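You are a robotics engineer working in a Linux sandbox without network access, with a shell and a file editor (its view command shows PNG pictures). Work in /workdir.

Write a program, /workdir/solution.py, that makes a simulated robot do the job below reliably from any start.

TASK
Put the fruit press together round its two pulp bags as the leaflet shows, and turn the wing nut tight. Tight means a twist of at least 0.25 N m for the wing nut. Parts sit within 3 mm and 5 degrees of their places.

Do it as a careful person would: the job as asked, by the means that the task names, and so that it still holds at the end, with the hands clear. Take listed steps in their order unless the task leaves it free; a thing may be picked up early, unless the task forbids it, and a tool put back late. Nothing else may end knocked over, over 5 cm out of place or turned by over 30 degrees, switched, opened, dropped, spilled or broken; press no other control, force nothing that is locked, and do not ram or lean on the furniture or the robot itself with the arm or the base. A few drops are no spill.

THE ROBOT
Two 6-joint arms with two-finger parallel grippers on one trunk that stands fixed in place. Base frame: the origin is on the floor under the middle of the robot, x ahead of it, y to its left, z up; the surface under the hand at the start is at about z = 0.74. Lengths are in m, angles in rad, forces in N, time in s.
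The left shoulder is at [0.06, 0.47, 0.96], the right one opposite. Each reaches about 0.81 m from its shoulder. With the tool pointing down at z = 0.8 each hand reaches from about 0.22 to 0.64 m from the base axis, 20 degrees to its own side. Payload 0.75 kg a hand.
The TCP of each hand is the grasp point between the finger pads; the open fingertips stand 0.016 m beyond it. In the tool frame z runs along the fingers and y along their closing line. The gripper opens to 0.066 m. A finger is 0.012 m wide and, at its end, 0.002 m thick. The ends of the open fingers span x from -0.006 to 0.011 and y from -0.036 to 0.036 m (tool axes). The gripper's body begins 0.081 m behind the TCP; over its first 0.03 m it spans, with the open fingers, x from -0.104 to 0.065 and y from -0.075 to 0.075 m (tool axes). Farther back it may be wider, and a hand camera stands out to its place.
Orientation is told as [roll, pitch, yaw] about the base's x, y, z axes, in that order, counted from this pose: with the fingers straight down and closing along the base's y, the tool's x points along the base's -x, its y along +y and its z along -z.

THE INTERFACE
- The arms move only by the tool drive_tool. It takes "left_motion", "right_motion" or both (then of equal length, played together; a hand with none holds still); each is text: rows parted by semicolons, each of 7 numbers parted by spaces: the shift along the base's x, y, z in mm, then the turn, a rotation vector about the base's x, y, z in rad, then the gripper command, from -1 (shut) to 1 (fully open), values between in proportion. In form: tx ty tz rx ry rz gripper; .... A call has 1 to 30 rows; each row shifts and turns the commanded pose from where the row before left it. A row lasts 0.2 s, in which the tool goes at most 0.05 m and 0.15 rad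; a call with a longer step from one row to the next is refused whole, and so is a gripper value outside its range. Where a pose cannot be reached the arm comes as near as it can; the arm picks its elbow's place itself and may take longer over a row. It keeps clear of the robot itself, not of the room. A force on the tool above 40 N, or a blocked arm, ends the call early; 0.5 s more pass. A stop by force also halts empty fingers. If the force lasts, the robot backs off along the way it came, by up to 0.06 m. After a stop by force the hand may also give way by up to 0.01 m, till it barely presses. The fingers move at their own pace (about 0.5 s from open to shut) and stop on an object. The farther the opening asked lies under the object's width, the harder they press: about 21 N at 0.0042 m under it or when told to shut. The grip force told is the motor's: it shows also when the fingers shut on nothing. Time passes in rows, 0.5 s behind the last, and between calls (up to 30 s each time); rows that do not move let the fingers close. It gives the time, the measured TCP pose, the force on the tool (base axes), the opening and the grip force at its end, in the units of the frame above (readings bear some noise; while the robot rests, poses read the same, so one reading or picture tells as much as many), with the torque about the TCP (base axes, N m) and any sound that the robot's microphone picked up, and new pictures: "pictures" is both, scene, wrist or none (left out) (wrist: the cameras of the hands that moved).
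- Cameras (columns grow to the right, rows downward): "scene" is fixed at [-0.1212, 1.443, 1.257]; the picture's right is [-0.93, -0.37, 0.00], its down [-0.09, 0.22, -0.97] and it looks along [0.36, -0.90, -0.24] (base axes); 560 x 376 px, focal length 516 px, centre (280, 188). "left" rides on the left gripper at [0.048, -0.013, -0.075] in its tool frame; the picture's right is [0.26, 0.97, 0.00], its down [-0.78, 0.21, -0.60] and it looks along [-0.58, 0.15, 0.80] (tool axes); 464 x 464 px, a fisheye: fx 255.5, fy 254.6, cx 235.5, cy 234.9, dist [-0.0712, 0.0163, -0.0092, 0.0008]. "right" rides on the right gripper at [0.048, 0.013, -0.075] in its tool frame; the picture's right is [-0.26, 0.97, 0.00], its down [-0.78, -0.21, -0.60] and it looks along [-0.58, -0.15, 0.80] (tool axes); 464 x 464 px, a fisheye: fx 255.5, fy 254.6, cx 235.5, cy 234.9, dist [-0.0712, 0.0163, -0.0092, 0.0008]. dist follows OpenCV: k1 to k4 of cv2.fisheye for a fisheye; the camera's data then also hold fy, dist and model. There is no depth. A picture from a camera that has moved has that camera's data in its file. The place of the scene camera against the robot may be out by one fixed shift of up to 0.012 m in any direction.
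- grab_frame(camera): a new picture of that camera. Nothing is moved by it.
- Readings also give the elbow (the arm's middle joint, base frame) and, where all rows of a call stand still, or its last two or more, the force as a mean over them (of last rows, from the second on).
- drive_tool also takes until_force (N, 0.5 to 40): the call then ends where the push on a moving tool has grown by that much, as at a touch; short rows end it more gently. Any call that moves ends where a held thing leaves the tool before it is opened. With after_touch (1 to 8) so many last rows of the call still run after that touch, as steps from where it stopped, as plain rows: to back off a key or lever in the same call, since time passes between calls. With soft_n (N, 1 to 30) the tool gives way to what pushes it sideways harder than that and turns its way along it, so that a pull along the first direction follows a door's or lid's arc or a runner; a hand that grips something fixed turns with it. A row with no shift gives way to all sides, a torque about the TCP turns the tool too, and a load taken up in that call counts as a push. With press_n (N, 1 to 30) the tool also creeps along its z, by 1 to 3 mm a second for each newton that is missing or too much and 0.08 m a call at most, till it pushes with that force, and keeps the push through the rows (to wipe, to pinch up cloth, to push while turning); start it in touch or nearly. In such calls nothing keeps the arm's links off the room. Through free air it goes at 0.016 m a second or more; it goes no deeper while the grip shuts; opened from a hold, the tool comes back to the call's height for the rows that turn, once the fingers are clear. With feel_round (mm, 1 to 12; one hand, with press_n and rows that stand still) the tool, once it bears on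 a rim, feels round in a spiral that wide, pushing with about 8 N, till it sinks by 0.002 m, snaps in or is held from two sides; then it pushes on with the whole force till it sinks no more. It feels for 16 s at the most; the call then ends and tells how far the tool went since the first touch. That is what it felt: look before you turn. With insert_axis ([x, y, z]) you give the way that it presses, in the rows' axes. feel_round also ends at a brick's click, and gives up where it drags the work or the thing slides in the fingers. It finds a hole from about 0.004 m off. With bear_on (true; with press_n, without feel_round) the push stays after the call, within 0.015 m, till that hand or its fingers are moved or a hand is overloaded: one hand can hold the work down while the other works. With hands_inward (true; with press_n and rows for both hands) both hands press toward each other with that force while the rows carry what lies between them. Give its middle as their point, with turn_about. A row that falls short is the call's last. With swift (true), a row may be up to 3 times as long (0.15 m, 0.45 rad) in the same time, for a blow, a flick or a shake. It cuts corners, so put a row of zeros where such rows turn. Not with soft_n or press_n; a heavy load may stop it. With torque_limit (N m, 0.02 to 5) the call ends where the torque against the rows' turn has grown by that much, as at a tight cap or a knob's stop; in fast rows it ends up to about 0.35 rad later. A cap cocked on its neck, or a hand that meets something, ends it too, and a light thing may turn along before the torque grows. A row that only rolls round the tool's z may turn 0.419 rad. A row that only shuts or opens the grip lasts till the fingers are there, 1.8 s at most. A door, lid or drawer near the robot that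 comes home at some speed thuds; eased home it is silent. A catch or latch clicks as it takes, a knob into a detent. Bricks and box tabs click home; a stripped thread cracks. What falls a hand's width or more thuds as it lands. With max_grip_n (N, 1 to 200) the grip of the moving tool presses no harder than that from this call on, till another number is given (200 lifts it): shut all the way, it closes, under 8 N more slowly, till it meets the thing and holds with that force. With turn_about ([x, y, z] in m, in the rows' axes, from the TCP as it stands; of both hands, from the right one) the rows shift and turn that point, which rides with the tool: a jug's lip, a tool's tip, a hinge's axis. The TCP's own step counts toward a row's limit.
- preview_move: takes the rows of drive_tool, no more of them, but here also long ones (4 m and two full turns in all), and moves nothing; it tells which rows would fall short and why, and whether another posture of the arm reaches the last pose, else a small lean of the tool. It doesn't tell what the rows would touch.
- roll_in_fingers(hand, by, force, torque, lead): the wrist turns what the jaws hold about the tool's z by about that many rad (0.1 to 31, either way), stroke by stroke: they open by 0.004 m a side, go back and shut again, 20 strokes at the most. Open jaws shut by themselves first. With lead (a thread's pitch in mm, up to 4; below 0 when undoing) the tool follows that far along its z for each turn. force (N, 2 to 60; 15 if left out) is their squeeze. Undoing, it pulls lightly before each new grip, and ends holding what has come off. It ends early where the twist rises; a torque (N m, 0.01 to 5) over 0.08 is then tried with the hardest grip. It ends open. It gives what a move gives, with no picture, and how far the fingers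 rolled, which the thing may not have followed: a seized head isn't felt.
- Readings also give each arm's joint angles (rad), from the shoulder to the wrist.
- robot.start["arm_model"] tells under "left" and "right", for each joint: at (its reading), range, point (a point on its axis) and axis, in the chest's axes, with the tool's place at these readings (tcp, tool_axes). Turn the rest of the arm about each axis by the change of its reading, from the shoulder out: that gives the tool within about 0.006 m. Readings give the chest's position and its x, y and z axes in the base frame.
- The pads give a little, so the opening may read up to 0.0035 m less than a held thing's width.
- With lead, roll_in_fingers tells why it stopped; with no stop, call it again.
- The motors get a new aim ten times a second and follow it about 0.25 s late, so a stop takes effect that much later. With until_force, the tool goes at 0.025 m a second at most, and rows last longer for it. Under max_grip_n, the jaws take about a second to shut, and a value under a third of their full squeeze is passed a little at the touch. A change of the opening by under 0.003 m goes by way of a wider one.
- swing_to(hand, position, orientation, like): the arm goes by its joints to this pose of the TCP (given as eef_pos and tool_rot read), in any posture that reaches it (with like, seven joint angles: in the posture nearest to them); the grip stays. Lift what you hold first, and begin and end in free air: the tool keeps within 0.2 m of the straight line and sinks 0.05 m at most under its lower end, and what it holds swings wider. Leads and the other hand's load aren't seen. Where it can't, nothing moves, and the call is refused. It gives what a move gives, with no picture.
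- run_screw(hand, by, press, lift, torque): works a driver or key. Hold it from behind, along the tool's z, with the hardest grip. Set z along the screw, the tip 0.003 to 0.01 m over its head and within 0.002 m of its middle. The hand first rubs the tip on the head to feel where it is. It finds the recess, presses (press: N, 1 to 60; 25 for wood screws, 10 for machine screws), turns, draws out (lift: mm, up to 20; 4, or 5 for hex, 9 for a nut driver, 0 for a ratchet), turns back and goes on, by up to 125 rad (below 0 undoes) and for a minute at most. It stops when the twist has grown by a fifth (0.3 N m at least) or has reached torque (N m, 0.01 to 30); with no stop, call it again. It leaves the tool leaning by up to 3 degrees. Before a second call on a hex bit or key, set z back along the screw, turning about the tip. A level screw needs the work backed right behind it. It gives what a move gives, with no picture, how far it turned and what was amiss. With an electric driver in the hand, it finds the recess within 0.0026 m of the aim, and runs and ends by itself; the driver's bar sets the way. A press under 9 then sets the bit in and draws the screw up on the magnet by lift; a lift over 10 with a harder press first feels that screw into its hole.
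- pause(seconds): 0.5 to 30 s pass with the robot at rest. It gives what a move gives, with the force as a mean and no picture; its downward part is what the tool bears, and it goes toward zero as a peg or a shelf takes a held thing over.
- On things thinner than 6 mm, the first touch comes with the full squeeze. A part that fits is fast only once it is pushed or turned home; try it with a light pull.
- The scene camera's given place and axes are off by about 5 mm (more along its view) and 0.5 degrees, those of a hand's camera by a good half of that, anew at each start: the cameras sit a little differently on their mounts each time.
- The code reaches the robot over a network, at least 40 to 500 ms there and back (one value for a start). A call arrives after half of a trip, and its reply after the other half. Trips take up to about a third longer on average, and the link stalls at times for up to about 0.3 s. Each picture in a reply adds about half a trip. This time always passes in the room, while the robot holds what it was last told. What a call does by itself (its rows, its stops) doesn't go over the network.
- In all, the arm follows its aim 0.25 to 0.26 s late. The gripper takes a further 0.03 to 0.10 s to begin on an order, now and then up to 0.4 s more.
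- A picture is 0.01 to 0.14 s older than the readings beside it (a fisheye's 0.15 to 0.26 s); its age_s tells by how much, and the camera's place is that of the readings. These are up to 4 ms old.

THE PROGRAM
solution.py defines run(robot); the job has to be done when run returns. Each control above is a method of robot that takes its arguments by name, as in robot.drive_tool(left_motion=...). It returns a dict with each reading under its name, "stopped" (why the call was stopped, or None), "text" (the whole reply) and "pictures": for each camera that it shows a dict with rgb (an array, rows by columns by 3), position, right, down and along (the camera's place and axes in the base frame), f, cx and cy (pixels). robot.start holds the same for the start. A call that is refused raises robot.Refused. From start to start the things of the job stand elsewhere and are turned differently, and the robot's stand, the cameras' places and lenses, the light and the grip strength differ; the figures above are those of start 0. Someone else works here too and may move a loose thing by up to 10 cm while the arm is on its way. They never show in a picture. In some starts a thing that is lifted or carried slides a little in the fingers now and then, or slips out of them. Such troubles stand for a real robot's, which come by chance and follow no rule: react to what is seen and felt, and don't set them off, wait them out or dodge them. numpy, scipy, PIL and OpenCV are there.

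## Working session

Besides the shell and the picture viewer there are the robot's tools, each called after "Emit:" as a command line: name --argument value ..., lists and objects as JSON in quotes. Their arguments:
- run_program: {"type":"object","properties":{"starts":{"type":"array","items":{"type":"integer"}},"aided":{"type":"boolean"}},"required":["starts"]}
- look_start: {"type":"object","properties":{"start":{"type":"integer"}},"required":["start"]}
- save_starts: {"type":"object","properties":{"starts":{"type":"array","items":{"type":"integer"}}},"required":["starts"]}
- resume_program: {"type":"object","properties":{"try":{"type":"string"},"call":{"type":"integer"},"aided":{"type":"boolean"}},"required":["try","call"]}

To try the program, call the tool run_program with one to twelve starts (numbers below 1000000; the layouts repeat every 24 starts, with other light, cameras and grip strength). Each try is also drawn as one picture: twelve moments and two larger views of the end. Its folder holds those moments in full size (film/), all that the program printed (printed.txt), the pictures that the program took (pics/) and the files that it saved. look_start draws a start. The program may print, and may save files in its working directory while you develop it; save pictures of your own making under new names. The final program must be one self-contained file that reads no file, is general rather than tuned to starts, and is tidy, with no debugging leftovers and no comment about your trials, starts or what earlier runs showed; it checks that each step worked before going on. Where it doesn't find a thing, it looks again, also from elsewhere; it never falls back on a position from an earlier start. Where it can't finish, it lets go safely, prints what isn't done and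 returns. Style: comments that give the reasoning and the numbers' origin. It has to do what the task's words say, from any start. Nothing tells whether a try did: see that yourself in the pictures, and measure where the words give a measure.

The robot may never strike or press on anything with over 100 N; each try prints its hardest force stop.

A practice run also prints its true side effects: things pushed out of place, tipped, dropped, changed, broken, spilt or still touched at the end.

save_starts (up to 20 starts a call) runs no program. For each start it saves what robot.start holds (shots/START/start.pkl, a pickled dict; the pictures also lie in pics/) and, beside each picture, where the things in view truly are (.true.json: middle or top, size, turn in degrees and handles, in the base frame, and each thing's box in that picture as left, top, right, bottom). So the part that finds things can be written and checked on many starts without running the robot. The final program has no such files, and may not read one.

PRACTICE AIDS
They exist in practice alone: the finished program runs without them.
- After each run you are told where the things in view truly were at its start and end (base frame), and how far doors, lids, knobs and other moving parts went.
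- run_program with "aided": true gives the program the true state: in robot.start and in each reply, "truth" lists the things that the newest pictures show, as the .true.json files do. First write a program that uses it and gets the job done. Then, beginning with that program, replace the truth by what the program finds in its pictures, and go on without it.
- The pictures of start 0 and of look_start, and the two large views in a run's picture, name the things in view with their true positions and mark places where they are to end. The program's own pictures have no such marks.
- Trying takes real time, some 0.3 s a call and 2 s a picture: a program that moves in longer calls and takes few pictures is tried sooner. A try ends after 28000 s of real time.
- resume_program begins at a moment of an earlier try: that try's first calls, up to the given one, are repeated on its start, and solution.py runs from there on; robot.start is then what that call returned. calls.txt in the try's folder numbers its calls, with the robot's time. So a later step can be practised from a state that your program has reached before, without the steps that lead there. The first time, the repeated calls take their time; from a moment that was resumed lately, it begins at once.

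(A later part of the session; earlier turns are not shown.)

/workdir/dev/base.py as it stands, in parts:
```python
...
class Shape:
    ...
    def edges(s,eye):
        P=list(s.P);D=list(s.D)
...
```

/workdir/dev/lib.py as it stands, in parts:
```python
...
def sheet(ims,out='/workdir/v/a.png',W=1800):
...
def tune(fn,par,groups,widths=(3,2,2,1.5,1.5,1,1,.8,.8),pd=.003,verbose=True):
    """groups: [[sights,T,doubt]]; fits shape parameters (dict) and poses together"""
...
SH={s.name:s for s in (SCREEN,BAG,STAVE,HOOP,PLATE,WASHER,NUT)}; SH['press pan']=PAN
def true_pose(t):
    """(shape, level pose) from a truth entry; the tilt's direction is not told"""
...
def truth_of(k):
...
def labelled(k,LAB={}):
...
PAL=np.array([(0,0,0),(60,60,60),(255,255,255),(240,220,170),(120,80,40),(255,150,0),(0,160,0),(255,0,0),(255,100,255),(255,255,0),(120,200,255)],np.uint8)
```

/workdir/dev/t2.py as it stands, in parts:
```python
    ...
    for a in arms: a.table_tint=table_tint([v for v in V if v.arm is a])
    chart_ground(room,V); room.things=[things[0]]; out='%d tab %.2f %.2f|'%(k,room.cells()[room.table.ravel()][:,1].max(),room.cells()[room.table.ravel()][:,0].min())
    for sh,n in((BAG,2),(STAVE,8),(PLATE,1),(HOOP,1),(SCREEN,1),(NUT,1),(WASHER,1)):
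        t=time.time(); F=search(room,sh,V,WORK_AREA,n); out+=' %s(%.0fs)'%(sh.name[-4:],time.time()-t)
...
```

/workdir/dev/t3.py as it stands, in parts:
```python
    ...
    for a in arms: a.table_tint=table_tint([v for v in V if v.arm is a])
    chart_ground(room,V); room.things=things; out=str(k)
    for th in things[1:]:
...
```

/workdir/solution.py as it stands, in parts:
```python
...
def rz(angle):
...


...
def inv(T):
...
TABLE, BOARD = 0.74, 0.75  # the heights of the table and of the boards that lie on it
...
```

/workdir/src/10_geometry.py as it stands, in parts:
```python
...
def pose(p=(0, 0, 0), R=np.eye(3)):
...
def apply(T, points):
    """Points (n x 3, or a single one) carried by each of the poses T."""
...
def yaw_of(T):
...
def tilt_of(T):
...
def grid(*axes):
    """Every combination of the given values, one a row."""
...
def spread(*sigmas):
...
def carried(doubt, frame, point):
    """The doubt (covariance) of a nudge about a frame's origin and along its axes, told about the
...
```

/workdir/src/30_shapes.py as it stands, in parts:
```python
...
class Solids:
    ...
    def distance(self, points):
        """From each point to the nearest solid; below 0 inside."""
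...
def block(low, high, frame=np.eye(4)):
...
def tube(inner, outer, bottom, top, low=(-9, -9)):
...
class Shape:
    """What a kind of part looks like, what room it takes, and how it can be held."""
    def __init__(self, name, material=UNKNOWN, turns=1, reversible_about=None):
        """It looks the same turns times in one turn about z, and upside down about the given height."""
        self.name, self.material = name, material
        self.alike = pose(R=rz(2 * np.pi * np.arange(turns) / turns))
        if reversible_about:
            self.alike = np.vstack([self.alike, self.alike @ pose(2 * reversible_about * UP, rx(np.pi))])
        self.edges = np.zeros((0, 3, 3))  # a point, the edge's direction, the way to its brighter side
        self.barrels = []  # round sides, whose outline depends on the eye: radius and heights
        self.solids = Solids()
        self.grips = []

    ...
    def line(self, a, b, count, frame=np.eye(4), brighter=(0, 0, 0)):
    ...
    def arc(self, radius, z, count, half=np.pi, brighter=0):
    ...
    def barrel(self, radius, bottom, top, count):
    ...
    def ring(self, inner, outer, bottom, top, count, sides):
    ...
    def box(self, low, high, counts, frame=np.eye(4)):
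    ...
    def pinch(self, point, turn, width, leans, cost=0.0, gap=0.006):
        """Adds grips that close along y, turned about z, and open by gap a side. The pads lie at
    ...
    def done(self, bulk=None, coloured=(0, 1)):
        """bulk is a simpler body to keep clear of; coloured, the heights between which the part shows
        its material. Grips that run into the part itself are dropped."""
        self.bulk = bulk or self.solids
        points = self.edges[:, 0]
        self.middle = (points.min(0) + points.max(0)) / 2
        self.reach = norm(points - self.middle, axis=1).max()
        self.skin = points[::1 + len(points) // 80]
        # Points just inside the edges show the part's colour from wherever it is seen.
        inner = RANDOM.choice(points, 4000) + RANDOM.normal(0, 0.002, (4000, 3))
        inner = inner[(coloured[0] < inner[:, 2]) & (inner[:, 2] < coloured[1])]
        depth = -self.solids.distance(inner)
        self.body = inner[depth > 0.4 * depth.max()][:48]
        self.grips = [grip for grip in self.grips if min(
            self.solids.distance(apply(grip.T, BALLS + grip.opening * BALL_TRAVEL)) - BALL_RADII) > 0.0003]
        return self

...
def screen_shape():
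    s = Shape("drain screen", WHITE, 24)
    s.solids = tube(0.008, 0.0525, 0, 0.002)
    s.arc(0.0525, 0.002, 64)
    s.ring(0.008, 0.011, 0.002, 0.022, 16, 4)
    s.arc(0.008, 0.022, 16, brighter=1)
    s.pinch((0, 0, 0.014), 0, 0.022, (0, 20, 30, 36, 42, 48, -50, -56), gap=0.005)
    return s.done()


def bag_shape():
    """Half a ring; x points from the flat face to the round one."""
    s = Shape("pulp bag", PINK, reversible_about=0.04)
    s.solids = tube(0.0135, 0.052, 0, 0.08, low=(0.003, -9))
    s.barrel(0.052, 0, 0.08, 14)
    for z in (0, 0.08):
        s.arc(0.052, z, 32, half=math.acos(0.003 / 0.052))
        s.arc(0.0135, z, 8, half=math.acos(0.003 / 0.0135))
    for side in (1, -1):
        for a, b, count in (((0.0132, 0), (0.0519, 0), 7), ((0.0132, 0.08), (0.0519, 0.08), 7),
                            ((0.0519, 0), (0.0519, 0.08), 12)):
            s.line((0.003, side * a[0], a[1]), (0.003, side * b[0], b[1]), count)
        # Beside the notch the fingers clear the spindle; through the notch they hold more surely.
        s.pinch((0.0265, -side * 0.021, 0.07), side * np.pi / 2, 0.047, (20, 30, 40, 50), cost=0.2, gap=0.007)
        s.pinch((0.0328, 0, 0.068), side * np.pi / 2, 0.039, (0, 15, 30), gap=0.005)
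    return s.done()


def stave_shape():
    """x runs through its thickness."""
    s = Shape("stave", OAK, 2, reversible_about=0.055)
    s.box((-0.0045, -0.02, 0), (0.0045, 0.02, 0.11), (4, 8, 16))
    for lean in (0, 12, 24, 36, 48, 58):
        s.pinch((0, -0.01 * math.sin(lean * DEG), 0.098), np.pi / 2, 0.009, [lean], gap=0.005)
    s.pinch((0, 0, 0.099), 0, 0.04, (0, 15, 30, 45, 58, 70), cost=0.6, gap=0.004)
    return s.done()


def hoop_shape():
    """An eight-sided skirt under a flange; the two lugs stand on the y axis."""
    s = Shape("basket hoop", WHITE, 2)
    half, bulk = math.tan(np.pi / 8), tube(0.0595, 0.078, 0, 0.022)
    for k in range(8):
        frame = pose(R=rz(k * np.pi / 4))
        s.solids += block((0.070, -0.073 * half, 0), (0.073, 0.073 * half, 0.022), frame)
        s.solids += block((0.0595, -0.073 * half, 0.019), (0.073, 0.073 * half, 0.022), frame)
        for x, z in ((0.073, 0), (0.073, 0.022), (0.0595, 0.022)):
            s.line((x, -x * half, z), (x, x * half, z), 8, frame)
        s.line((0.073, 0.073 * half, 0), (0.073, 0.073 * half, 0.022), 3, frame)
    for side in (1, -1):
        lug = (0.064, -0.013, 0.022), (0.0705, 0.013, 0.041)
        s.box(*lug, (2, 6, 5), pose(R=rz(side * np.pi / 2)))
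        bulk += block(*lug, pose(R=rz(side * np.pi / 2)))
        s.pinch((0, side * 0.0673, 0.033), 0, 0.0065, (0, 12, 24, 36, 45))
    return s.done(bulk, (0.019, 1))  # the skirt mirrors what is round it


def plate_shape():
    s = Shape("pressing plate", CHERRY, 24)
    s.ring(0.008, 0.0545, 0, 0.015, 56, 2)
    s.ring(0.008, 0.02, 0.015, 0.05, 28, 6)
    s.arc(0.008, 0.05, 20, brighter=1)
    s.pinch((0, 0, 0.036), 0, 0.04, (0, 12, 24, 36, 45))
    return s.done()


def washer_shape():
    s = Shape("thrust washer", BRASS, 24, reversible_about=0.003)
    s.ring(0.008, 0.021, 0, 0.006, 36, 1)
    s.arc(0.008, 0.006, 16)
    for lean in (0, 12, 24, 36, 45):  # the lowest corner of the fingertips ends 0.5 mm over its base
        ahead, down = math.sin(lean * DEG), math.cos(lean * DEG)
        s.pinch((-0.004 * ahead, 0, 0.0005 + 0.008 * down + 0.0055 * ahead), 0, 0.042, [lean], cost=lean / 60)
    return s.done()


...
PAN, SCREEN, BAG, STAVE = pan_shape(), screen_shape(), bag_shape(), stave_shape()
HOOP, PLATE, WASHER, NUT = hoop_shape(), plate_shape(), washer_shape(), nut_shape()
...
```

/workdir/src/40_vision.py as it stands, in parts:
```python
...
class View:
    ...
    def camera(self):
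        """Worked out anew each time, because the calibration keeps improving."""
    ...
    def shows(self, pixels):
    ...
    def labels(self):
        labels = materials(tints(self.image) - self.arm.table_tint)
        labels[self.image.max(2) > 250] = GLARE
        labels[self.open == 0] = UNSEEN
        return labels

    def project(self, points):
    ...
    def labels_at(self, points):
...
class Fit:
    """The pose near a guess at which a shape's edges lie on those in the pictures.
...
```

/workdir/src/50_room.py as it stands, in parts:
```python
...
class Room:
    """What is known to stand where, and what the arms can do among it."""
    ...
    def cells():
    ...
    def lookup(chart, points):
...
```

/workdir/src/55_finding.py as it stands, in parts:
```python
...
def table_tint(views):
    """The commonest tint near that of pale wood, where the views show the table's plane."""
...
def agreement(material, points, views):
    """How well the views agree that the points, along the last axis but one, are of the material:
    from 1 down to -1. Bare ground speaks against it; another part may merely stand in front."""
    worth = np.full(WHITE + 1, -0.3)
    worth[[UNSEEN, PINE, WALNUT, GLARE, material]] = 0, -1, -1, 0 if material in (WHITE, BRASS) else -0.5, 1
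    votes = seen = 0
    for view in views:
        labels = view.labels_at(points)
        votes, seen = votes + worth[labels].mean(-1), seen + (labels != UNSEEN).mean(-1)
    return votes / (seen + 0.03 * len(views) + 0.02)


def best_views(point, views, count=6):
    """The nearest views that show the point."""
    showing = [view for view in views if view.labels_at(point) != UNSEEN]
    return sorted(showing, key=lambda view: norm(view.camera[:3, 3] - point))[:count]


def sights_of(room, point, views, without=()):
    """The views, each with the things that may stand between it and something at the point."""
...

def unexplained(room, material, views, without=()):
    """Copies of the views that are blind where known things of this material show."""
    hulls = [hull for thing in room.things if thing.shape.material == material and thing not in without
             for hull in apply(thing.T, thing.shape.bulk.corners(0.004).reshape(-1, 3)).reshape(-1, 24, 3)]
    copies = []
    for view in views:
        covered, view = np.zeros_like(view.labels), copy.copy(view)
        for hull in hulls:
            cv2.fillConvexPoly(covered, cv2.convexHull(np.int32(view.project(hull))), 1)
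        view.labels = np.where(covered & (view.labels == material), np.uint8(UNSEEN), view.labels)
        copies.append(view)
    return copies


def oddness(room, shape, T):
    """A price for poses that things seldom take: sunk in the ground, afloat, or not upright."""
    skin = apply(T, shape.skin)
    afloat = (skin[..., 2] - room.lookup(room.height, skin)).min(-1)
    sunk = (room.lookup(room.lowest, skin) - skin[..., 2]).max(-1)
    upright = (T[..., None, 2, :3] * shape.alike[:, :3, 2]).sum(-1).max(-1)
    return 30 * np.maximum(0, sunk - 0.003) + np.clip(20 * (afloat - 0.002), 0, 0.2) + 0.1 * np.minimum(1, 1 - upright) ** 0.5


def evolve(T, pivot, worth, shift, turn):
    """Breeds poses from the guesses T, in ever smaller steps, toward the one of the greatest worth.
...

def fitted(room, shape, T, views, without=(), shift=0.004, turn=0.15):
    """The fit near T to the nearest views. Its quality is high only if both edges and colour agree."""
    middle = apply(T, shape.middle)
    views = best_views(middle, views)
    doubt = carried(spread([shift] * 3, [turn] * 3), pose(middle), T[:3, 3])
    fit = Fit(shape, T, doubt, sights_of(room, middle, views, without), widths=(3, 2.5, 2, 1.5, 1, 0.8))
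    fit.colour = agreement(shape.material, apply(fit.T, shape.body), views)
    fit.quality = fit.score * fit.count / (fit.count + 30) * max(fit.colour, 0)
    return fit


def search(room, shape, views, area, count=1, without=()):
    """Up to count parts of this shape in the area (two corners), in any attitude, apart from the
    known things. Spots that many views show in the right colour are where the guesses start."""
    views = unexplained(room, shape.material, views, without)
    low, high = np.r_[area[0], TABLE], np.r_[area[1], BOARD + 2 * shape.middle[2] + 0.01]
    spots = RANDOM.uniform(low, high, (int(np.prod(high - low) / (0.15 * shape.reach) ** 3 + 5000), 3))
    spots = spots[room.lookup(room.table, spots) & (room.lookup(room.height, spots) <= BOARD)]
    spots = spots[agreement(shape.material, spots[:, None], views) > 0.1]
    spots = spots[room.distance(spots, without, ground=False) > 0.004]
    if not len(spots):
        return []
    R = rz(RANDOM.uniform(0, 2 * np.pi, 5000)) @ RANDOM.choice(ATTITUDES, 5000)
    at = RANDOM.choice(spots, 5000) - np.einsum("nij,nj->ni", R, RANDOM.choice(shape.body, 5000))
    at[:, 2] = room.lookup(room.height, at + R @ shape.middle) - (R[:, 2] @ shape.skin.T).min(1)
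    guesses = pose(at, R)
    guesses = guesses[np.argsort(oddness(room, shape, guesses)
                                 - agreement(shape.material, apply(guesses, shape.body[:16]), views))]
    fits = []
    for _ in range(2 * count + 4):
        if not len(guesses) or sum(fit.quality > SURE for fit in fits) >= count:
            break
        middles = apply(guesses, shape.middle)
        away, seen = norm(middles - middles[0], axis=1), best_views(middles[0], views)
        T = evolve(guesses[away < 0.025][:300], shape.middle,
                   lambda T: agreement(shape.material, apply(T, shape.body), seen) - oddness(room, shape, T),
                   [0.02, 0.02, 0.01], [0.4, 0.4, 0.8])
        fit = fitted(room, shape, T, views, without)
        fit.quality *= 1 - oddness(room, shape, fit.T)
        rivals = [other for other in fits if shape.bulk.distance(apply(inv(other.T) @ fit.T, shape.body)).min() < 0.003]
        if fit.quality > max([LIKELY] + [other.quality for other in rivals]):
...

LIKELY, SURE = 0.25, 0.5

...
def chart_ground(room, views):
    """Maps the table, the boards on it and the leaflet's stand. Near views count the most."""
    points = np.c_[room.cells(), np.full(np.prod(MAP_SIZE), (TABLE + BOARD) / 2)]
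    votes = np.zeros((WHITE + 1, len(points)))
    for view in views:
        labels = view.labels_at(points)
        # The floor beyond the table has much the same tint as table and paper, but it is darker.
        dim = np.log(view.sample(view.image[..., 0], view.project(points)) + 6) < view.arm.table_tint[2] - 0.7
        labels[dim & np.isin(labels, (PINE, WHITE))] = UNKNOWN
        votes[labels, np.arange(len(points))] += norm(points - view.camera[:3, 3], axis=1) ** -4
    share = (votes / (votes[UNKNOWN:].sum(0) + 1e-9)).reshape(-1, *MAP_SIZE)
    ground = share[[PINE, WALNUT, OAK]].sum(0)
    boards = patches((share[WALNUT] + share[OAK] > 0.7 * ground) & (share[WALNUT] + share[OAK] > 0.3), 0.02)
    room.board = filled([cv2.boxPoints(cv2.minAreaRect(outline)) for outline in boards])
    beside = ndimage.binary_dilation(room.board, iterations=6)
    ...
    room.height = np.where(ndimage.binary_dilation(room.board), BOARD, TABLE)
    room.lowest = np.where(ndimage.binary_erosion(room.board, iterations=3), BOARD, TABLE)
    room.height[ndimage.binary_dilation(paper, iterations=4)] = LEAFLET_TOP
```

View /workdir/v/a.png

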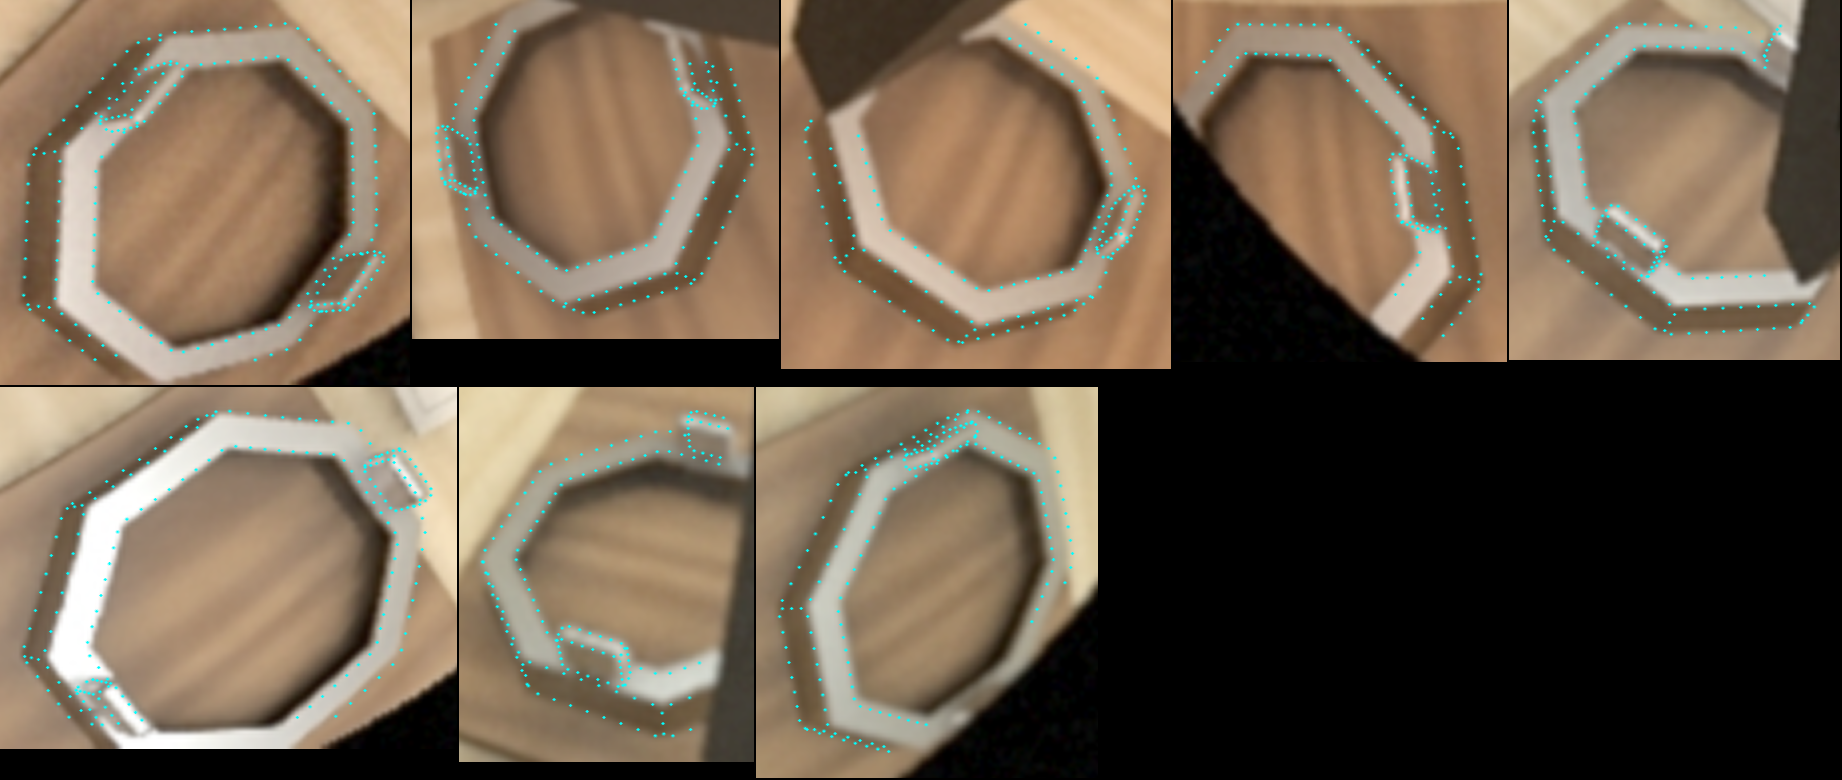

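```bash
cd /workdir && cat > dev/t4.py <<'E'
exec(open('/workdir/dev/lib.py').read())
def hoop(ot,ob,inn,H,l0,l1,lw,lt):
    s = Shape("basket hoop", WHITE, 2); half=math.tan(np.pi / 8)
    for k in range(8):
        frame = pose(R=rz(k * np.pi / 4)); o=min(ot,ob)
        s.solids += block((0.068, -o * half, 0), (o, o * half, H), frame)+block((inn, -ot * half, H-.002), (ot, ot * half, H), frame)
        for x, z in ((ob, 0), (ot, H), (inn, H)): s.line((x, -x * half, z), (x, x * half, z), 8, frame)
    for side in (1, -1): s.box((l0,-lw,H),(l1,lw,lt), (2, 6, 5), pose(R=rz(side * np.pi / 2)))
    return s
def plate(r,t,hr,H,b):
    s=Shape('p'); s.ring(b,r,0,t,56,2); s.ring(b,hr,t,H,28,6); s.arc(b,H,20,brighter=1); return s
def screen(r,t,hr,H,b):
    s=Shape('p'); s.solids=tube(b,r,0,t); s.arc(r,t,64); s.ring(b,hr,t,H,16,4); s.arc(b,H,16,brighter=1); return s
def washer(r,t,b):
    s=Shape('p'); s.ring(b,r,0,t,36,1); s.arc(b,t,16); return s
def stave(a,w,H):
    s=Shape('p'); s.box((-a,-w,.02),(a,w,H),(4,8,16)); s.edges=s.edges[s.edges[:,0,2]>.021]; return s
def bag(ro,ri,x0,H,z0):
    s=Shape('p'); s.solids = tube(ri, ro, z0, H, low=(x0, -9)); s.barrel(ro, z0, H, 14)
    for z in (z0,H): s.arc(ro, z, 32, half=math.acos(x0/ro)); s.arc(ri, z, 8, half=math.acos(x0/ri))
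    for side in (1, -1):
        for a, b, count in (((ri, z0), (ro, z0), 7), ((ri, H), (ro, H), 7),((ro, z0), (ro, H), 12)): s.line((x0, side * a[0], a[1]), (x0, side * b[0], b[1]), count)
    return s
G={n:[] for n in SH}
for k in range(120,132):
    arms,V,things=labelled(k); dz=things[0].T[2,3]-.74; room=Room(arms); room.things=things
    for t in truth_of(k):
        sh,T=true_pose(t)
        if sh is PAN or t['tilt']>1: continue
        th=min((x for x in things if x.shape is sh),key=lambda x:norm(x.T[:3,3]-T[:3,3]))
        T[:2,3]=th.T[:2,3]; T[2,3]=t['foot_top_z'][0]+dz
        vs=[v for v in V if v.shows(v.project(th.middle)) and norm(v.camera[:3,3]-th.middle)<.42]
        if len(vs)>1: G[t['name']].append([sights_of(room,th.middle,vs,[th]),T,spread(.004,.004,.0007,.003,.003,.03)])
tune(hoop,dict(ot=.073,ob=.073,inn=.0595,H=.019,l0=.064,l1=.0705,lw=.013,lt=.041),G['basket hoop'])
tune(plate,dict(r=.0545,t=.015,hr=.02,H=.05,b=.008),G['pressing plate'])
tune(screen,dict(r=.0525,t=.002,hr=.011,H=.022,b=.008),G['drain screen'])
tune(washer,dict(r=.021,t=.006,b=.008),G['thrust washer'])
tune(stave,dict(a=.0045,w=.02,H=.11),G['stave'][::3])
tune(bag,dict(ro=.052,ri=.0135,x0=.003,H=.08,z0=0),G['pulp bag'])
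print({t['name']:(t['size'],t['foot_top_z']) for t in truth_of(2) if t['tilt']<1})
E
python dev/t4.py
```

```text
ot=0.0709(0.0) ob=0.0723(0.0) inn=0.0573(0.0) H=0.0210(0.2) l0=0.0625(0.0) l1=0.0673(0.0) lw=0.0128(0.0) lt=0.0402(0.2)
r=0.0544(0.0) t=0.0134(0.2) hr=0.0196(0.0) H=0.0488(0.2) b=0.0074(0.1)
r=0.0523(0.0) t=0.0025(0.2) hr=0.0072(0.0) H=0.0216(0.2) b=0.0072(0.0)
r=0.0206(0.0) t=0.0039(0.2) b=0.0075(0.0)
a=0.0043(0.0) w=0.0197(0.0) H=0.1097(0.1)
ro=0.0501(0.0) ri=0.0138(0.1) x0=0.0022(0.0) H=0.0772(0.2) z0=0.0028(0.2)
{'press pan': ([0.21, 0.241, 0.2], [0.74, 0.94]), 'drain screen': ([0.105, 0.105, 0.022], [0.75, 0.772]), 'pulp bag': ([0.103, 0.049, 0.08], [0.75, 0.83]), 'stave': ([0.04, 0.009, 0.11], [0.75, 0.86]), 'basket hoop': ([0.146, 0.146, 0.041], [0.75, 0.791]), 'thrust washer': ([0.042, 0.042, 0.006], [0.74, 0.746]), 'wing nut': ([0.089, 0.032, 0.036], [0.74, 0.776])}
```

```bash
cd /workdir && cat > dev/ed.py <<'E'
"""ed(file, old, new, ...) : exact replacements"""
def ed(f,*a):
    import glob
    f=glob.glob('/workdir/src/'+f+'*')[0] if '/' not in f else f; s=open(f).read()
    for o,n in zip(a[::2],a[1::2]):
        if isinstance(o,tuple):
            i=s.index(o[0]); j=s.index(o[1],i+1) if o[1] else len(s); s=s[:i]+n+s[j:]
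        else:
            assert s.count(o)==1,(s.count(o),o); s=s.replace(o,n)
    open(f,'w').write(s)
E
python - <<'E'
exec(open('dev/ed.py').read())
ed('30',('def hoop_shape','def plate_shape'),'''def hoop_shape():
    """An eight-sided skirt, flared at its foot, under a flange; the two lugs stand on the y axis."""
    s = Shape("basket hoop", WHITE, 2)
    half, bulk = math.tan(np.pi / 8), tube(0.057, 0.078, 0, 0.021)
    for k in range(8):
        frame = pose(R=rz(k * np.pi / 4))
        s.solids += block((0.0685, -0.071 * half, 0), (0.071, 0.071 * half, 0.021), frame)
        s.solids += block((0.0573, -0.071 * half, 0.018), (0.071, 0.071 * half, 0.021), frame)
        for x, z, brighter in ((0.0724, 0, 0), (0.071, 0.021, 0), (0.0573, 0.021, 0)):
            s.line((x, -x * half, z), (x, x * half, z), 8, frame)
    for side in (1, -1):
        lug = (0.0624, -0.0128, 0.021), (0.0674, 0.0128, 0.0403)
        s.box(*lug, (1, 6, 5), pose(R=rz(side * np.pi / 2)))
        bulk += block(*lug, pose(R=rz(side * np.pi / 2)))
        s.pinch((0, side * 0.065, 0.032), 0, 0.006, (0, 12, 24, 36, 45))
    return s.done(bulk, (0.018, 1))  # the skirt mirrors what is round it


'''.replace("x, z, brighter in ((0.0724, 0, 0), (0.071, 0.021, 0), (0.0573, 0.021, 0))","x, z in ((0.0724, 0), (0.071, 0.021), (0.0573, 0.021))"),
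'''    s.ring(0.008, 0.0545, 0, 0.015, 56, 2)
    s.ring(0.008, 0.02, 0.015, 0.05, 28, 6)
    s.arc(0.008, 0.05, 20, brighter=1)''','''    s.ring(0.0075, 0.0544, 0, 0.0135, 56, 2)
    s.ring(0.0075, 0.0197, 0.0135, 0.049, 28, 6)
    s.arc(0.0075, 0.049, 20, brighter=1)''',
'''    s.ring(0.008, 0.021, 0, 0.006, 36, 1)
    s.arc(0.008, 0.006, 16)''','''    s.ring(0.0075, 0.0207, 0.0007, 0.0053, 36, 1)
    s.arc(0.0075, 0.0053, 16)''',
'''    s.solids = tube(0.008, 0.0525, 0, 0.002)
    s.arc(0.0525, 0.002, 64)
    s.ring(0.008, 0.011, 0.002, 0.022, 16, 4)
    s.arc(0.008, 0.022, 16, brighter=1)''','''    s.solids = tube(0.0075, 0.0523, 0, 0.0023)
    s.arc(0.0523, 0.0023, 64)
    s.ring(0.0075, 0.011, 0.0023, 0.0217, 16, 4)
    s.arc(0.0075, 0.0217, 16, brighter=1)''',
('    s.solids = tube(0.0135, 0.052','        # Beside the notch'),'''    flat, inner, outer, bottom, top = 0.0025, 0.0138, 0.0505, 0.002, 0.078  # its edges are rounded
    s.solids = tube(inner, outer, bottom, top, low=(flat, -9))
    s.barrel(outer, bottom, top, 14)
    for z in (bottom, top):
        s.arc(outer, z, 32, half=math.acos(flat / outer))
        s.arc(inner, z, 8, half=math.acos(flat / inner))
    for side in (1, -1):
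        s.line((flat, side * outer, bottom), (flat, side * outer, top), 12)
        for z in (bottom, top):
            s.line((flat, side * inner, z), (flat, side * outer, z), 7)
''',
"s.box((-0.0045, -0.02, 0), (0.0045, 0.02, 0.11), (4, 8, 16))","s.box((-0.0044, -0.0198, 0), (0.0044, 0.0198, 0.11), (4, 8, 16))",
"        self.grips = [grip","""        outer = RANDOM.choice(self.body, 1000) + RANDOM.normal(0, 0.02, (1000, 3))
        self.halo = outer[(self.solids.distance(outer) > 0.012) & (outer[:, 2] > 0)][:16]
        self.grips = [grip""")
ed('40',"labels[self.image.max(2) > 250] = GLARE","labels[(self.image.max(2) > 250) & (labels != BRASS)] = GLARE")
ed('55',('    worth = np.full(WHITE','def best_views'),'''    worth, telling = np.full(WHITE + 1, -0.3), np.ones(WHITE + 1)
    worth[[UNSEEN, PINE, WALNUT, GLARE, material]], telling[UNSEEN] = (0, -1, -1, -0.5, 1), 0
    if material in (WHITE, BRASS):  # metal often glares
        worth[GLARE], telling[GLARE] = 0.1, 0.2
    votes = seen = 0
    for view in views:
        labels = view.labels_at(points)
        votes, seen = votes + worth[labels].mean(-1), seen + telling[labels].mean(-1)
    return votes / (seen + 0.03 * len(views) + 0.02)


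''',
('def unexplained','def oddness'),'''def unexplained(room, views, without=()):
    """Copies of the views that are blind where known things show."""
    hulls = [(thing.shape.material, apply(thing.T, thing.shape.bulk.corners(0.003)))
             for thing in room.things if thing not in without]
    copies = [copy.copy(view) for view in views]
    for view in copies:
        covered, view.labels = np.zeros_like(view.labels), view.labels.copy()
        for material, corners in hulls:
            for hull in np.int32(view.project(corners)):
                cv2.fillConvexPoly(covered, cv2.convexHull(hull), 1)
            view.labels[(covered > 0) & (view.labels == material)] = UNSEEN
            covered[:] = 0
    return copies


''',
"views = unexplained(room, shape.material, views, without)","views = unexplained(room, views, without)",
'''    guesses = guesses[np.argsort(oddness(room, shape, guesses)
                                 - agreement(shape.material, apply(guesses, shape.body[:16]), views))]''',
'''    inside, outside = (agreement(shape.material, apply(guesses, points[:16]), views)
                       for points in (shape.body, shape.halo))
    guesses = guesses[np.argsort(oddness(room, shape, guesses) - inside + 0.7 * np.maximum(outside, 0))]''',
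"    showing = [view for view in views if view.labels_at(point) != UNSEEN]","    showing = [view for view in views if view.shows(view.project(point))]")
ed('/workdir/dev/t2.py',"((BAG,2),(STAVE,8),(PLATE,1),(HOOP,1),(SCREEN,1),(NUT,1),(WASHER,1))","((STAVE,8),(BAG,2),(PLATE,1),(SCREEN,1),(HOOP,1),(NUT,1),(WASHER,1))",
"out='%d tab %.2f %.2f|'%(k,room.cells()[room.table.ravel()][:,1].max(),room.cells()[room.table.ravel()][:,0].min())","out=str(k)")
E
python dev/lab.py | tail -8; (python dev/t2.py 120 121 122 123 124 125 > v/o1.txt &  python dev/t2.py 126 127 128 129 130 131 > v/o2.txt; wait); cat v/o1.txt v/o2.txt
```

```text
    reen 0.92/7  bag 0.66/8  bag 0.81/3 tave 0.82/3 tave 0.74/5 tave 0.67/7 tave 0.68/10 tave 0.71/5 tave 0.78/4 tave 0.65/9 tave 0.68/13 hoop 0.90/13 late 0.92/4 sher 0.82/8  nut 0.89/3
drain screen [ 1.6 -1.5 -1. ] [3.7 2.2 0.8]
pulp bag [ 1.8  1.2 -0.5] [5.5 3.5 1.9]
stave [ 1.9  1.1 -0.6] [5.  3.4 2.5]
basket hoop [ 2.1 -2.5 -1.9] [4.  3.1 1.3]
pressing plate [ 0.4 -3.3 -1.2] [4.6 2.3 1.9]
thrust washer [ 2.2  0.5 -0.9] [5.4 3.  1.6]
wing nut [ 2.4  0.7 -1.5] [5.2 2.2 2.4]
120 tave(2s) 0.55 0.49 0.46 0.46[!10mm 5d] 0.45[!11mm 3d] 0.38 0.37 MISS  bag(1s) 0.59 MISS late(1s) 0.73 reen(0s) 0.83 hoop(1s) 0.47[!1mm 45d]  nut(1s) 0.54 sher(2s) 0.72
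121 tave(3s) 0.64 0.55 0.53 0.51[!5mm 11d] 0.49 0.48[!5mm 5d] 0.39[!4mm 3d] 0.39  bag(1s) 0.68 0.57 late(1s) 0.72 reen(1s) 0.82 hoop(1s) MISS  nut(1s) 0.62[!4mm 2d] sher(2s) 0.72
122 tave(3s) 0.55 0.54[!5mm 5d] 0.50 0.50 0.45 0.42[!4mm 7d] 0.31 MISS  bag(2s) 0.58 0.29[!187mm 32d] late(1s) 0.65 reen(1s) 0.88 hoop(1s) 0.60[!0mm 45d]  nut(1s) 0.73 sher(2s) 0.62
123 tave(3s) 0.54 0.50[!9mm 10d] 0.47 0.44 0.44 0.40 0.36[!8mm 44d] 0.28[!21mm 10d]  bag(1s) 0.57 MISS late(1s) 0.71 reen(1s) 0.78 hoop(1s) MISS  nut(1s) 0.76 sher(3s) 0.38
124 tave(4s) 0.59 0.52 0.50[!9mm 3d] 0.49 0.48 0.47 0.41 0.41[!4mm 1d]  bag(2s) 0.59 0.54 late(1s) 0.73 reen(1s) 0.86 hoop(2s) 0.48[!1mm 45d]  nut(1s) 0.60 sher(2s) 0.64
125 tave(3s) 0.58 0.57 0.55 0.54 0.47 0.47 0.39 0.35[!3mm 8d]  bag(1s) 0.41 0.27[!357mm 36d] late(1s) 0.73 reen(1s) 0.86 hoop(1s) 0.43[!513mm 89d]  nut(1s) 0.72 sher(2s) 0.81
126 tave(2s) 0.62[!3mm 3d] 0.54 0.52 0.51[!3mm 8d] 0.45 0.45 0.42 0.31[!2mm 18d]  bag(1s) 0.61 MISS late(1s) 0.66 reen(0s) 0.77 hoop(1s) 0.41[!422mm 67d]  nut(1s) 0.51 sher(1s) 0.64
127 tave(3s) 0.60 0.56[!4mm 3d] 0.54 0.52 0.51 0.50 0.49 0.47  bag(1s) 0.56 0.52 late(1s) 0.76 reen(1s) 0.83 hoop(1s) 0.40[!377mm 14d]  nut(1s) 0.72 sher(2s) 0.86
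128 tave(3s) 0.60 0.58 0.57 0.57 0.55 0.49 0.47 0.39  bag(1s) 0.58 0.50 late(1s) 0.65 reen(1s) 0.83 hoop(1s) MISS  nut(1s) 0.71 sher(2s) 0.84
129 tave(3s) 0.50 0.45 0.42[!13mm 3d] 0.42 0.38 0.36[!4mm 1d] MISS MISS  bag(2s) 0.61 0.45 late(1s) 0.76 reen(1s) 0.82 hoop(1s) MISS  nut(1s) 0.61 sher(3s) 0.59
130 tave(3s) 0.56 0.50 0.42 0.41 0.41 0.39 0.29 MISS  bag(1s) 0.52 0.28[!394mm 137d] late(1s) 0.65 reen(1s) 0.84 hoop(1s) 0.80  nut(1s) 0.60 sher(2s) 0.77
131 tave(3s) 0.53 0.50 0.44 0.41 0.40[!3mm 2d] 0.40 0.35 0.31  bag(2s) 0.53 0.38[!8mm 1d] late(1s) 0.65 reen(1s) 0.81 hoop(1s) 0.61[!0mm 45d]  nut(1s) 0.55 sher(2s) 0.68
```

```bash
cd /workdir && python - <<'E'
exec(open('dev/ed.py').read())
ed('55',('def fitted','LIKELY, SURE ='),'''def fitted(room, shape, T, views, without=(), shift=0.004, turn=0.15):
    """The fit near T to the nearest views. Its quality is high only if both edges and colour agree.
    Most things stand level on the ground, so that is tried too, and preferred if it fits as well."""
    middle = apply(T, shape.middle)
    views = best_views(middle, views)
    sights = sights_of(room, middle, views, without)
    T = min(T @ shape.alike, key=tilt_of)
    guesses = [(T, spread([shift] * 3, [turn] * 3), 1.0)]
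    if tilt_of(T) < 0.5 and T[2, 3] < BOARD + 0.02:
        R = rz(yaw_of(T))
        ground = np.median(room.lookup(room.height, apply(T, shape.skin)))
        guesses.append((pose(np.r_[(middle - R @ shape.middle)[:2], min(ground, BOARD)], R),
                        spread(shift, shift, 0.002, 0.01, 0.01, turn), 1.08))
    fits = []
    for T, doubt, favour in guesses:
        fit = Fit(shape, T, carried(doubt, pose(apply(T, shape.middle)), T[:3, 3]), sights, (3, 2.5, 2, 1.5, 1, 0.8))
        fit.colour = agreement(shape.material, apply(fit.T, shape.body), views)
        fit.quality = favour * fit.score * fit.count / (fit.count + 30) * max(fit.colour, 0)
        fits.append(fit)
    return max(fits, key=lambda fit: fit.quality)


def guesses_in(room, shape, views, area, without):
    """Poses in which the part may rest on the ground in the area, the likeliest first."""
    cell = min(0.008, 0.25 * shape.reach)
    low, high = np.r_[area[0], TABLE + 0.003], np.r_[area[1], BOARD + shape.body[:, 2].max() + 0.025]
    axes = [np.arange(a, b, cell) for a, b in zip(low, high)]
    spots = grid(*axes)
    worth = np.full(len(spots), -0.3)
    free = room.lookup(room.table, spots) & (room.lookup(room.height, spots) <= BOARD)
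    worth[free] = agreement(shape.material, spots[free, None], views)
    spots, volume = spots[worth > 0.1], worth.reshape([len(axis) for axis in axes])
    spots = spots[room.distance(spots, without, ground=False) > 0.004]
    if not len(spots):
        return np.zeros((0, 4, 4))
    count = min(100000, 300 * len(spots))
    R = rz(RANDOM.uniform(0, 2 * np.pi, count)) @ RANDOM.choice(ATTITUDES, count)
    at = RANDOM.choice(spots, count) - np.einsum("nij,nj->ni", R, RANDOM.choice(shape.body, count))
    at[:, 2] = room.lookup(room.height, at + R @ shape.middle) - (R[:, 2] @ shape.skin.T).min(1)
    T = pose(at, R)
    inside, outside = (ndimage.map_coordinates(volume, np.moveaxis((apply(T, points[:16]) - low) / cell, -1, 0),
                                               order=0, mode="nearest") for points in (shape.body, shape.halo))
    merit = inside.mean(1) - 0.7 * np.maximum(outside, 0).mean(1) + 0.1 * (R[:, 2, 2] > 0.9)
    return T[np.argsort(-merit)[:max(3000, count // 5)]]


def search(room, shape, views, area, count=1, without=()):
    """Up to count parts of this shape in the area (two corners), apart from the known things."""
    views = unexplained(room, views, without)
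    guesses, fits = guesses_in(room, shape, views, area, without), []
    for _ in range(2 * count + 4):
        if not len(guesses) or sum(fit.quality > SURE for fit in fits) >= count:
            break
        middles = apply(guesses, shape.middle)
        away, seen = norm(middles - middles[0], axis=1), best_views(middles[0], views)
        T = evolve(guesses[away < 0.02][:200], shape.middle,
                   lambda T: agreement(shape.material, apply(T, shape.body), seen) - oddness(room, shape, T),
                   [0.015, 0.015, 0.01], [0.3, 0.3, 0.6])
        fit = max((fitted(room, shape, T @ turn, views, without) for turn in shape.nearly_alike),
                  key=lambda fit: fit.quality)
        fit.quality *= 1 - oddness(room, shape, fit.T)
        rivals = [other for other in fits if shape.bulk.distance(apply(inv(other.T) @ fit.T, shape.body)).min() < 0.003]
        if fit.quality > max([LIKELY] + [other.quality for other in rivals]):
            fits = [other for other in fits if other not in rivals] + [fit]
        guesses = guesses[away > 0.02]
        if fit in fits:
            depth = shape.bulk.distance(apply(inv(fit.T) @ guesses, shape.body[:6]).reshape(-1, 3))
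            guesses = guesses[depth.reshape(-1, 6).min(1) > 0.005]
    return sorted(fits, key=lambda fit: -fit.quality)[:count]


''',
"room.lowest = np.where(ndimage.binary_erosion(room.board, iterations=3), BOARD, TABLE)","room.lowest = np.where(ndimage.binary_erosion(room.board & (share[WALNUT] > 0.3), iterations=2), BOARD, TABLE)")
ed('30',"        self.edges = np.zeros((0, 3, 3))","        self.nearly_alike = [np.eye(4)]  # turns that are told apart by small features only\n        self.edges = np.zeros((0, 3, 3))",
"    half, bulk = math.tan","    s.nearly_alike = pose(R=rz(np.arange(4) * np.pi / 4))\n    half, bulk = math.tan")
E
(python dev/t2.py 120 121 122 123 124 125 > v/o1.txt &  python dev/t2.py 126 127 128 129 130 131 > v/o2.txt; wait); cat v/o1.txt v/o2.txt
```

```text
120 tave(3s) 0.56 0.51 0.50[!10mm 4d] 0.49[!11mm 3d] 0.37 0.37[!6mm 14d] 0.34 MISS  bag(2s) 0.63 0.46 late(1s) 0.81 reen(1s) 0.91 hoop(1s) 0.55  nut(1s) 0.57 sher(1s) 0.74
121 tave(3s) 0.68[!3mm 4d] 0.66 0.59 0.57 0.54 0.53 0.41 0.36  bag(1s) 0.68 0.60 late(1s) 0.78 reen(1s) 0.87 hoop(1s) 0.79  nut(1s) 0.68[!4mm 2d] sher(1s) 0.72
122 tave(4s) 0.58[!5mm 5d] 0.54 0.54 0.46 0.41[!4mm 7d] 0.41 0.27 0.25[!8mm 11d]  bag(2s) 0.64 0.49 late(1s) 0.65 reen(1s) 0.94 hoop(1s) 0.65[!1mm 45d]  nut(1s) 0.78 sher(1s) 0.66
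123 tave(4s) 0.59 0.58 0.56 0.56 0.49 0.47 0.45 0.45  bag(2s) 0.61 0.28[!29mm 171d] late(1s) 0.77 reen(1s) 0.84 hoop(2s) 0.70  nut(1s) 0.76 sher(2s) 0.46
124 tave(4s) 0.64 0.57[!9mm 2d] 0.56 0.52 0.50 0.46 0.42[!4mm 2d] 0.39  bag(2s) 0.64 0.52 late(1s) 0.79 reen(1s) 0.92 hoop(1s) 0.62  nut(1s) 0.68 sher(1s) 0.71
125 tave(4s) 0.62 0.59 0.58 0.56 0.55 0.48 0.45 0.42  bag(2s) 0.46 0.44 late(1s) 0.79 reen(1s) 0.94 hoop(1s) 0.74  nut(1s) 0.78 sher(1s) 0.89
126 tave(3s) 0.62 0.60 0.57 0.49 0.49 0.47 0.46 0.29[!23mm 89d]  bag(2s) 0.65 0.40[!10mm 1d] late(1s) 0.72 reen(1s) 0.84 hoop(1s) 0.75  nut(1s) 0.53 sher(1s) 0.61
127 tave(4s) 0.62 0.61 0.61 0.60 0.57 0.55 0.49[!3mm 3d] 0.33  bag(2s) 0.59 MISS late(1s) 0.81 reen(1s) 0.90 hoop(1s) 0.68  nut(1s) 0.78 sher(1s) 0.94
128 tave(3s) 0.66 0.64 0.62 0.62 0.61 0.55 0.48 0.48  bag(2s) 0.62 0.46 late(1s) 0.70 reen(1s) 0.91 hoop(4s) MISS  nut(1s) 0.77 sher(1s) 0.90
129 tave(3s) 0.50 0.49 0.49[!4mm 4d] 0.46 0.45 0.42[!12mm 3d] 0.39 0.37[!4mm 6d]  bag(2s) 0.59 0.46 late(1s) 0.81 reen(1s) 0.92 hoop(5s) MISS  nut(1s) 0.69 sher(1s) 0.64
130 tave(3s) 0.60 0.51 0.44 0.42 0.38 0.32 0.29 MISS  bag(3s) 0.62 0.56 late(1s) 0.69 reen(1s) 0.88 hoop(2s) 0.87  nut(1s) 0.61 sher(1s) 0.77
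131 tave(3s) 0.57 0.53 0.44 0.41 0.39 0.39 0.36 0.34  bag(2s) 0.58 0.42[!7mm 1d] late(1s) 0.73 reen(1s) 0.88 hoop(1s) 0.67[!0mm 45d]  nut(1s) 0.58 sher(1s) 0.68
```

```bash
cd /workdir && cat > dev/t4.py <<'E'
exec(open('/workdir/dev/lib.py').read())
ims=[]
for k,sh in((128,HOOP),(129,HOOP),(127,BAG),(123,BAG),(122,HOOP)):
    arms,V,things=labelled(k); room=Room(arms)
    for a in arms: a.table_tint=table_tint([v for v in V if v.arm is a])
    chart_ground(room,V); th=max((t for t in things if t.shape is sh),key=lambda t:t.middle[0]); room.things=[t for t in things if t is not th]
    U=unexplained(room,V); G=guesses_in(room,sh,U,WORK_AREA,()); M=apply(G,sh.middle); d=norm(M-th.middle,axis=1)
    print(k,th.middle,len(G),np.flatnonzero(d<.012)[:5],M[0],M[50],M[500],room.lookup(room.height,th.middle),[round(fitted(room,sh,th.T@t,U).quality,2) for t in sh.nearly_alike],oddness(room,sh,th.T))
    if k in(128,129,122):
      for v in best_views(th.middle,U)[:4]:
        u=v.project(th.middle).astype(int); r=65; c=lambda im:cv2.resize(cv2.getRectSubPix(im,(2*r,2*r),tuple(u.tolist())),(220,220),interpolation=0)[::-1,::-1]
        ims+=[c(v.image),c(PAL[v.labels])]
sheet(ims,W=1790)
E
python dev/t4.py
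```

```text
128 [ 0.5277 -0.3534  0.7658] 20000 [ 43 186 532 543 546] [ 0.4094 -0.7569  0.7601] [ 0.4118 -0.7577  0.7601] [ 0.4188 -0.7464  0.7601] 0.75 [np.float64(0.61), np.float64(0.39), np.float64(0.51), np.float64(0.53)] 0.03499139763425215
129 [ 0.6159 -0.3372  0.7674] 20000 [ 888 1034 1386 1522 1605] [ 0.4589 -0.7772  0.7601] [ 0.4546 -0.709   0.7601] [ 0.5412 -0.722   0.7601] 0.75 [np.float64(0.47), np.float64(0.52), np.float64(0.5), np.float64(0.51)] 0.011759164420845868
127 [0.6718 0.4003 0.7783] 20000 [ 29  56  65  85 128] [ 0.44   -0.0212  0.778 ] [0.6997 0.3964 0.778 ] [ 0.4944 -0.0091  0.778 ] 0.74 [np.float64(0.56)] 0.0010863672162837008
123 [0.7186 0.4701 0.7791] 20000 [ 64 508 890 908 922] [0.5408 0.088  0.778 ] [0.5029 0.1123 0.778 ] [0.5313 0.0473 0.778 ] 0.75 [np.float64(0.21)] 0.001737092493036071
122 [ 0.4858 -0.2299  0.7685] 20000 [0 1 2 7 8] [ 0.4797 -0.2286  0.7702] [ 0.4879 -0.2244  0.7702] [ 0.4922 -0.2293  0.7702] 0.75 [np.float64(0.69), np.float64(0.5), np.float64(0.57), np.float64(0.66)] 0.00019005533191367746
```

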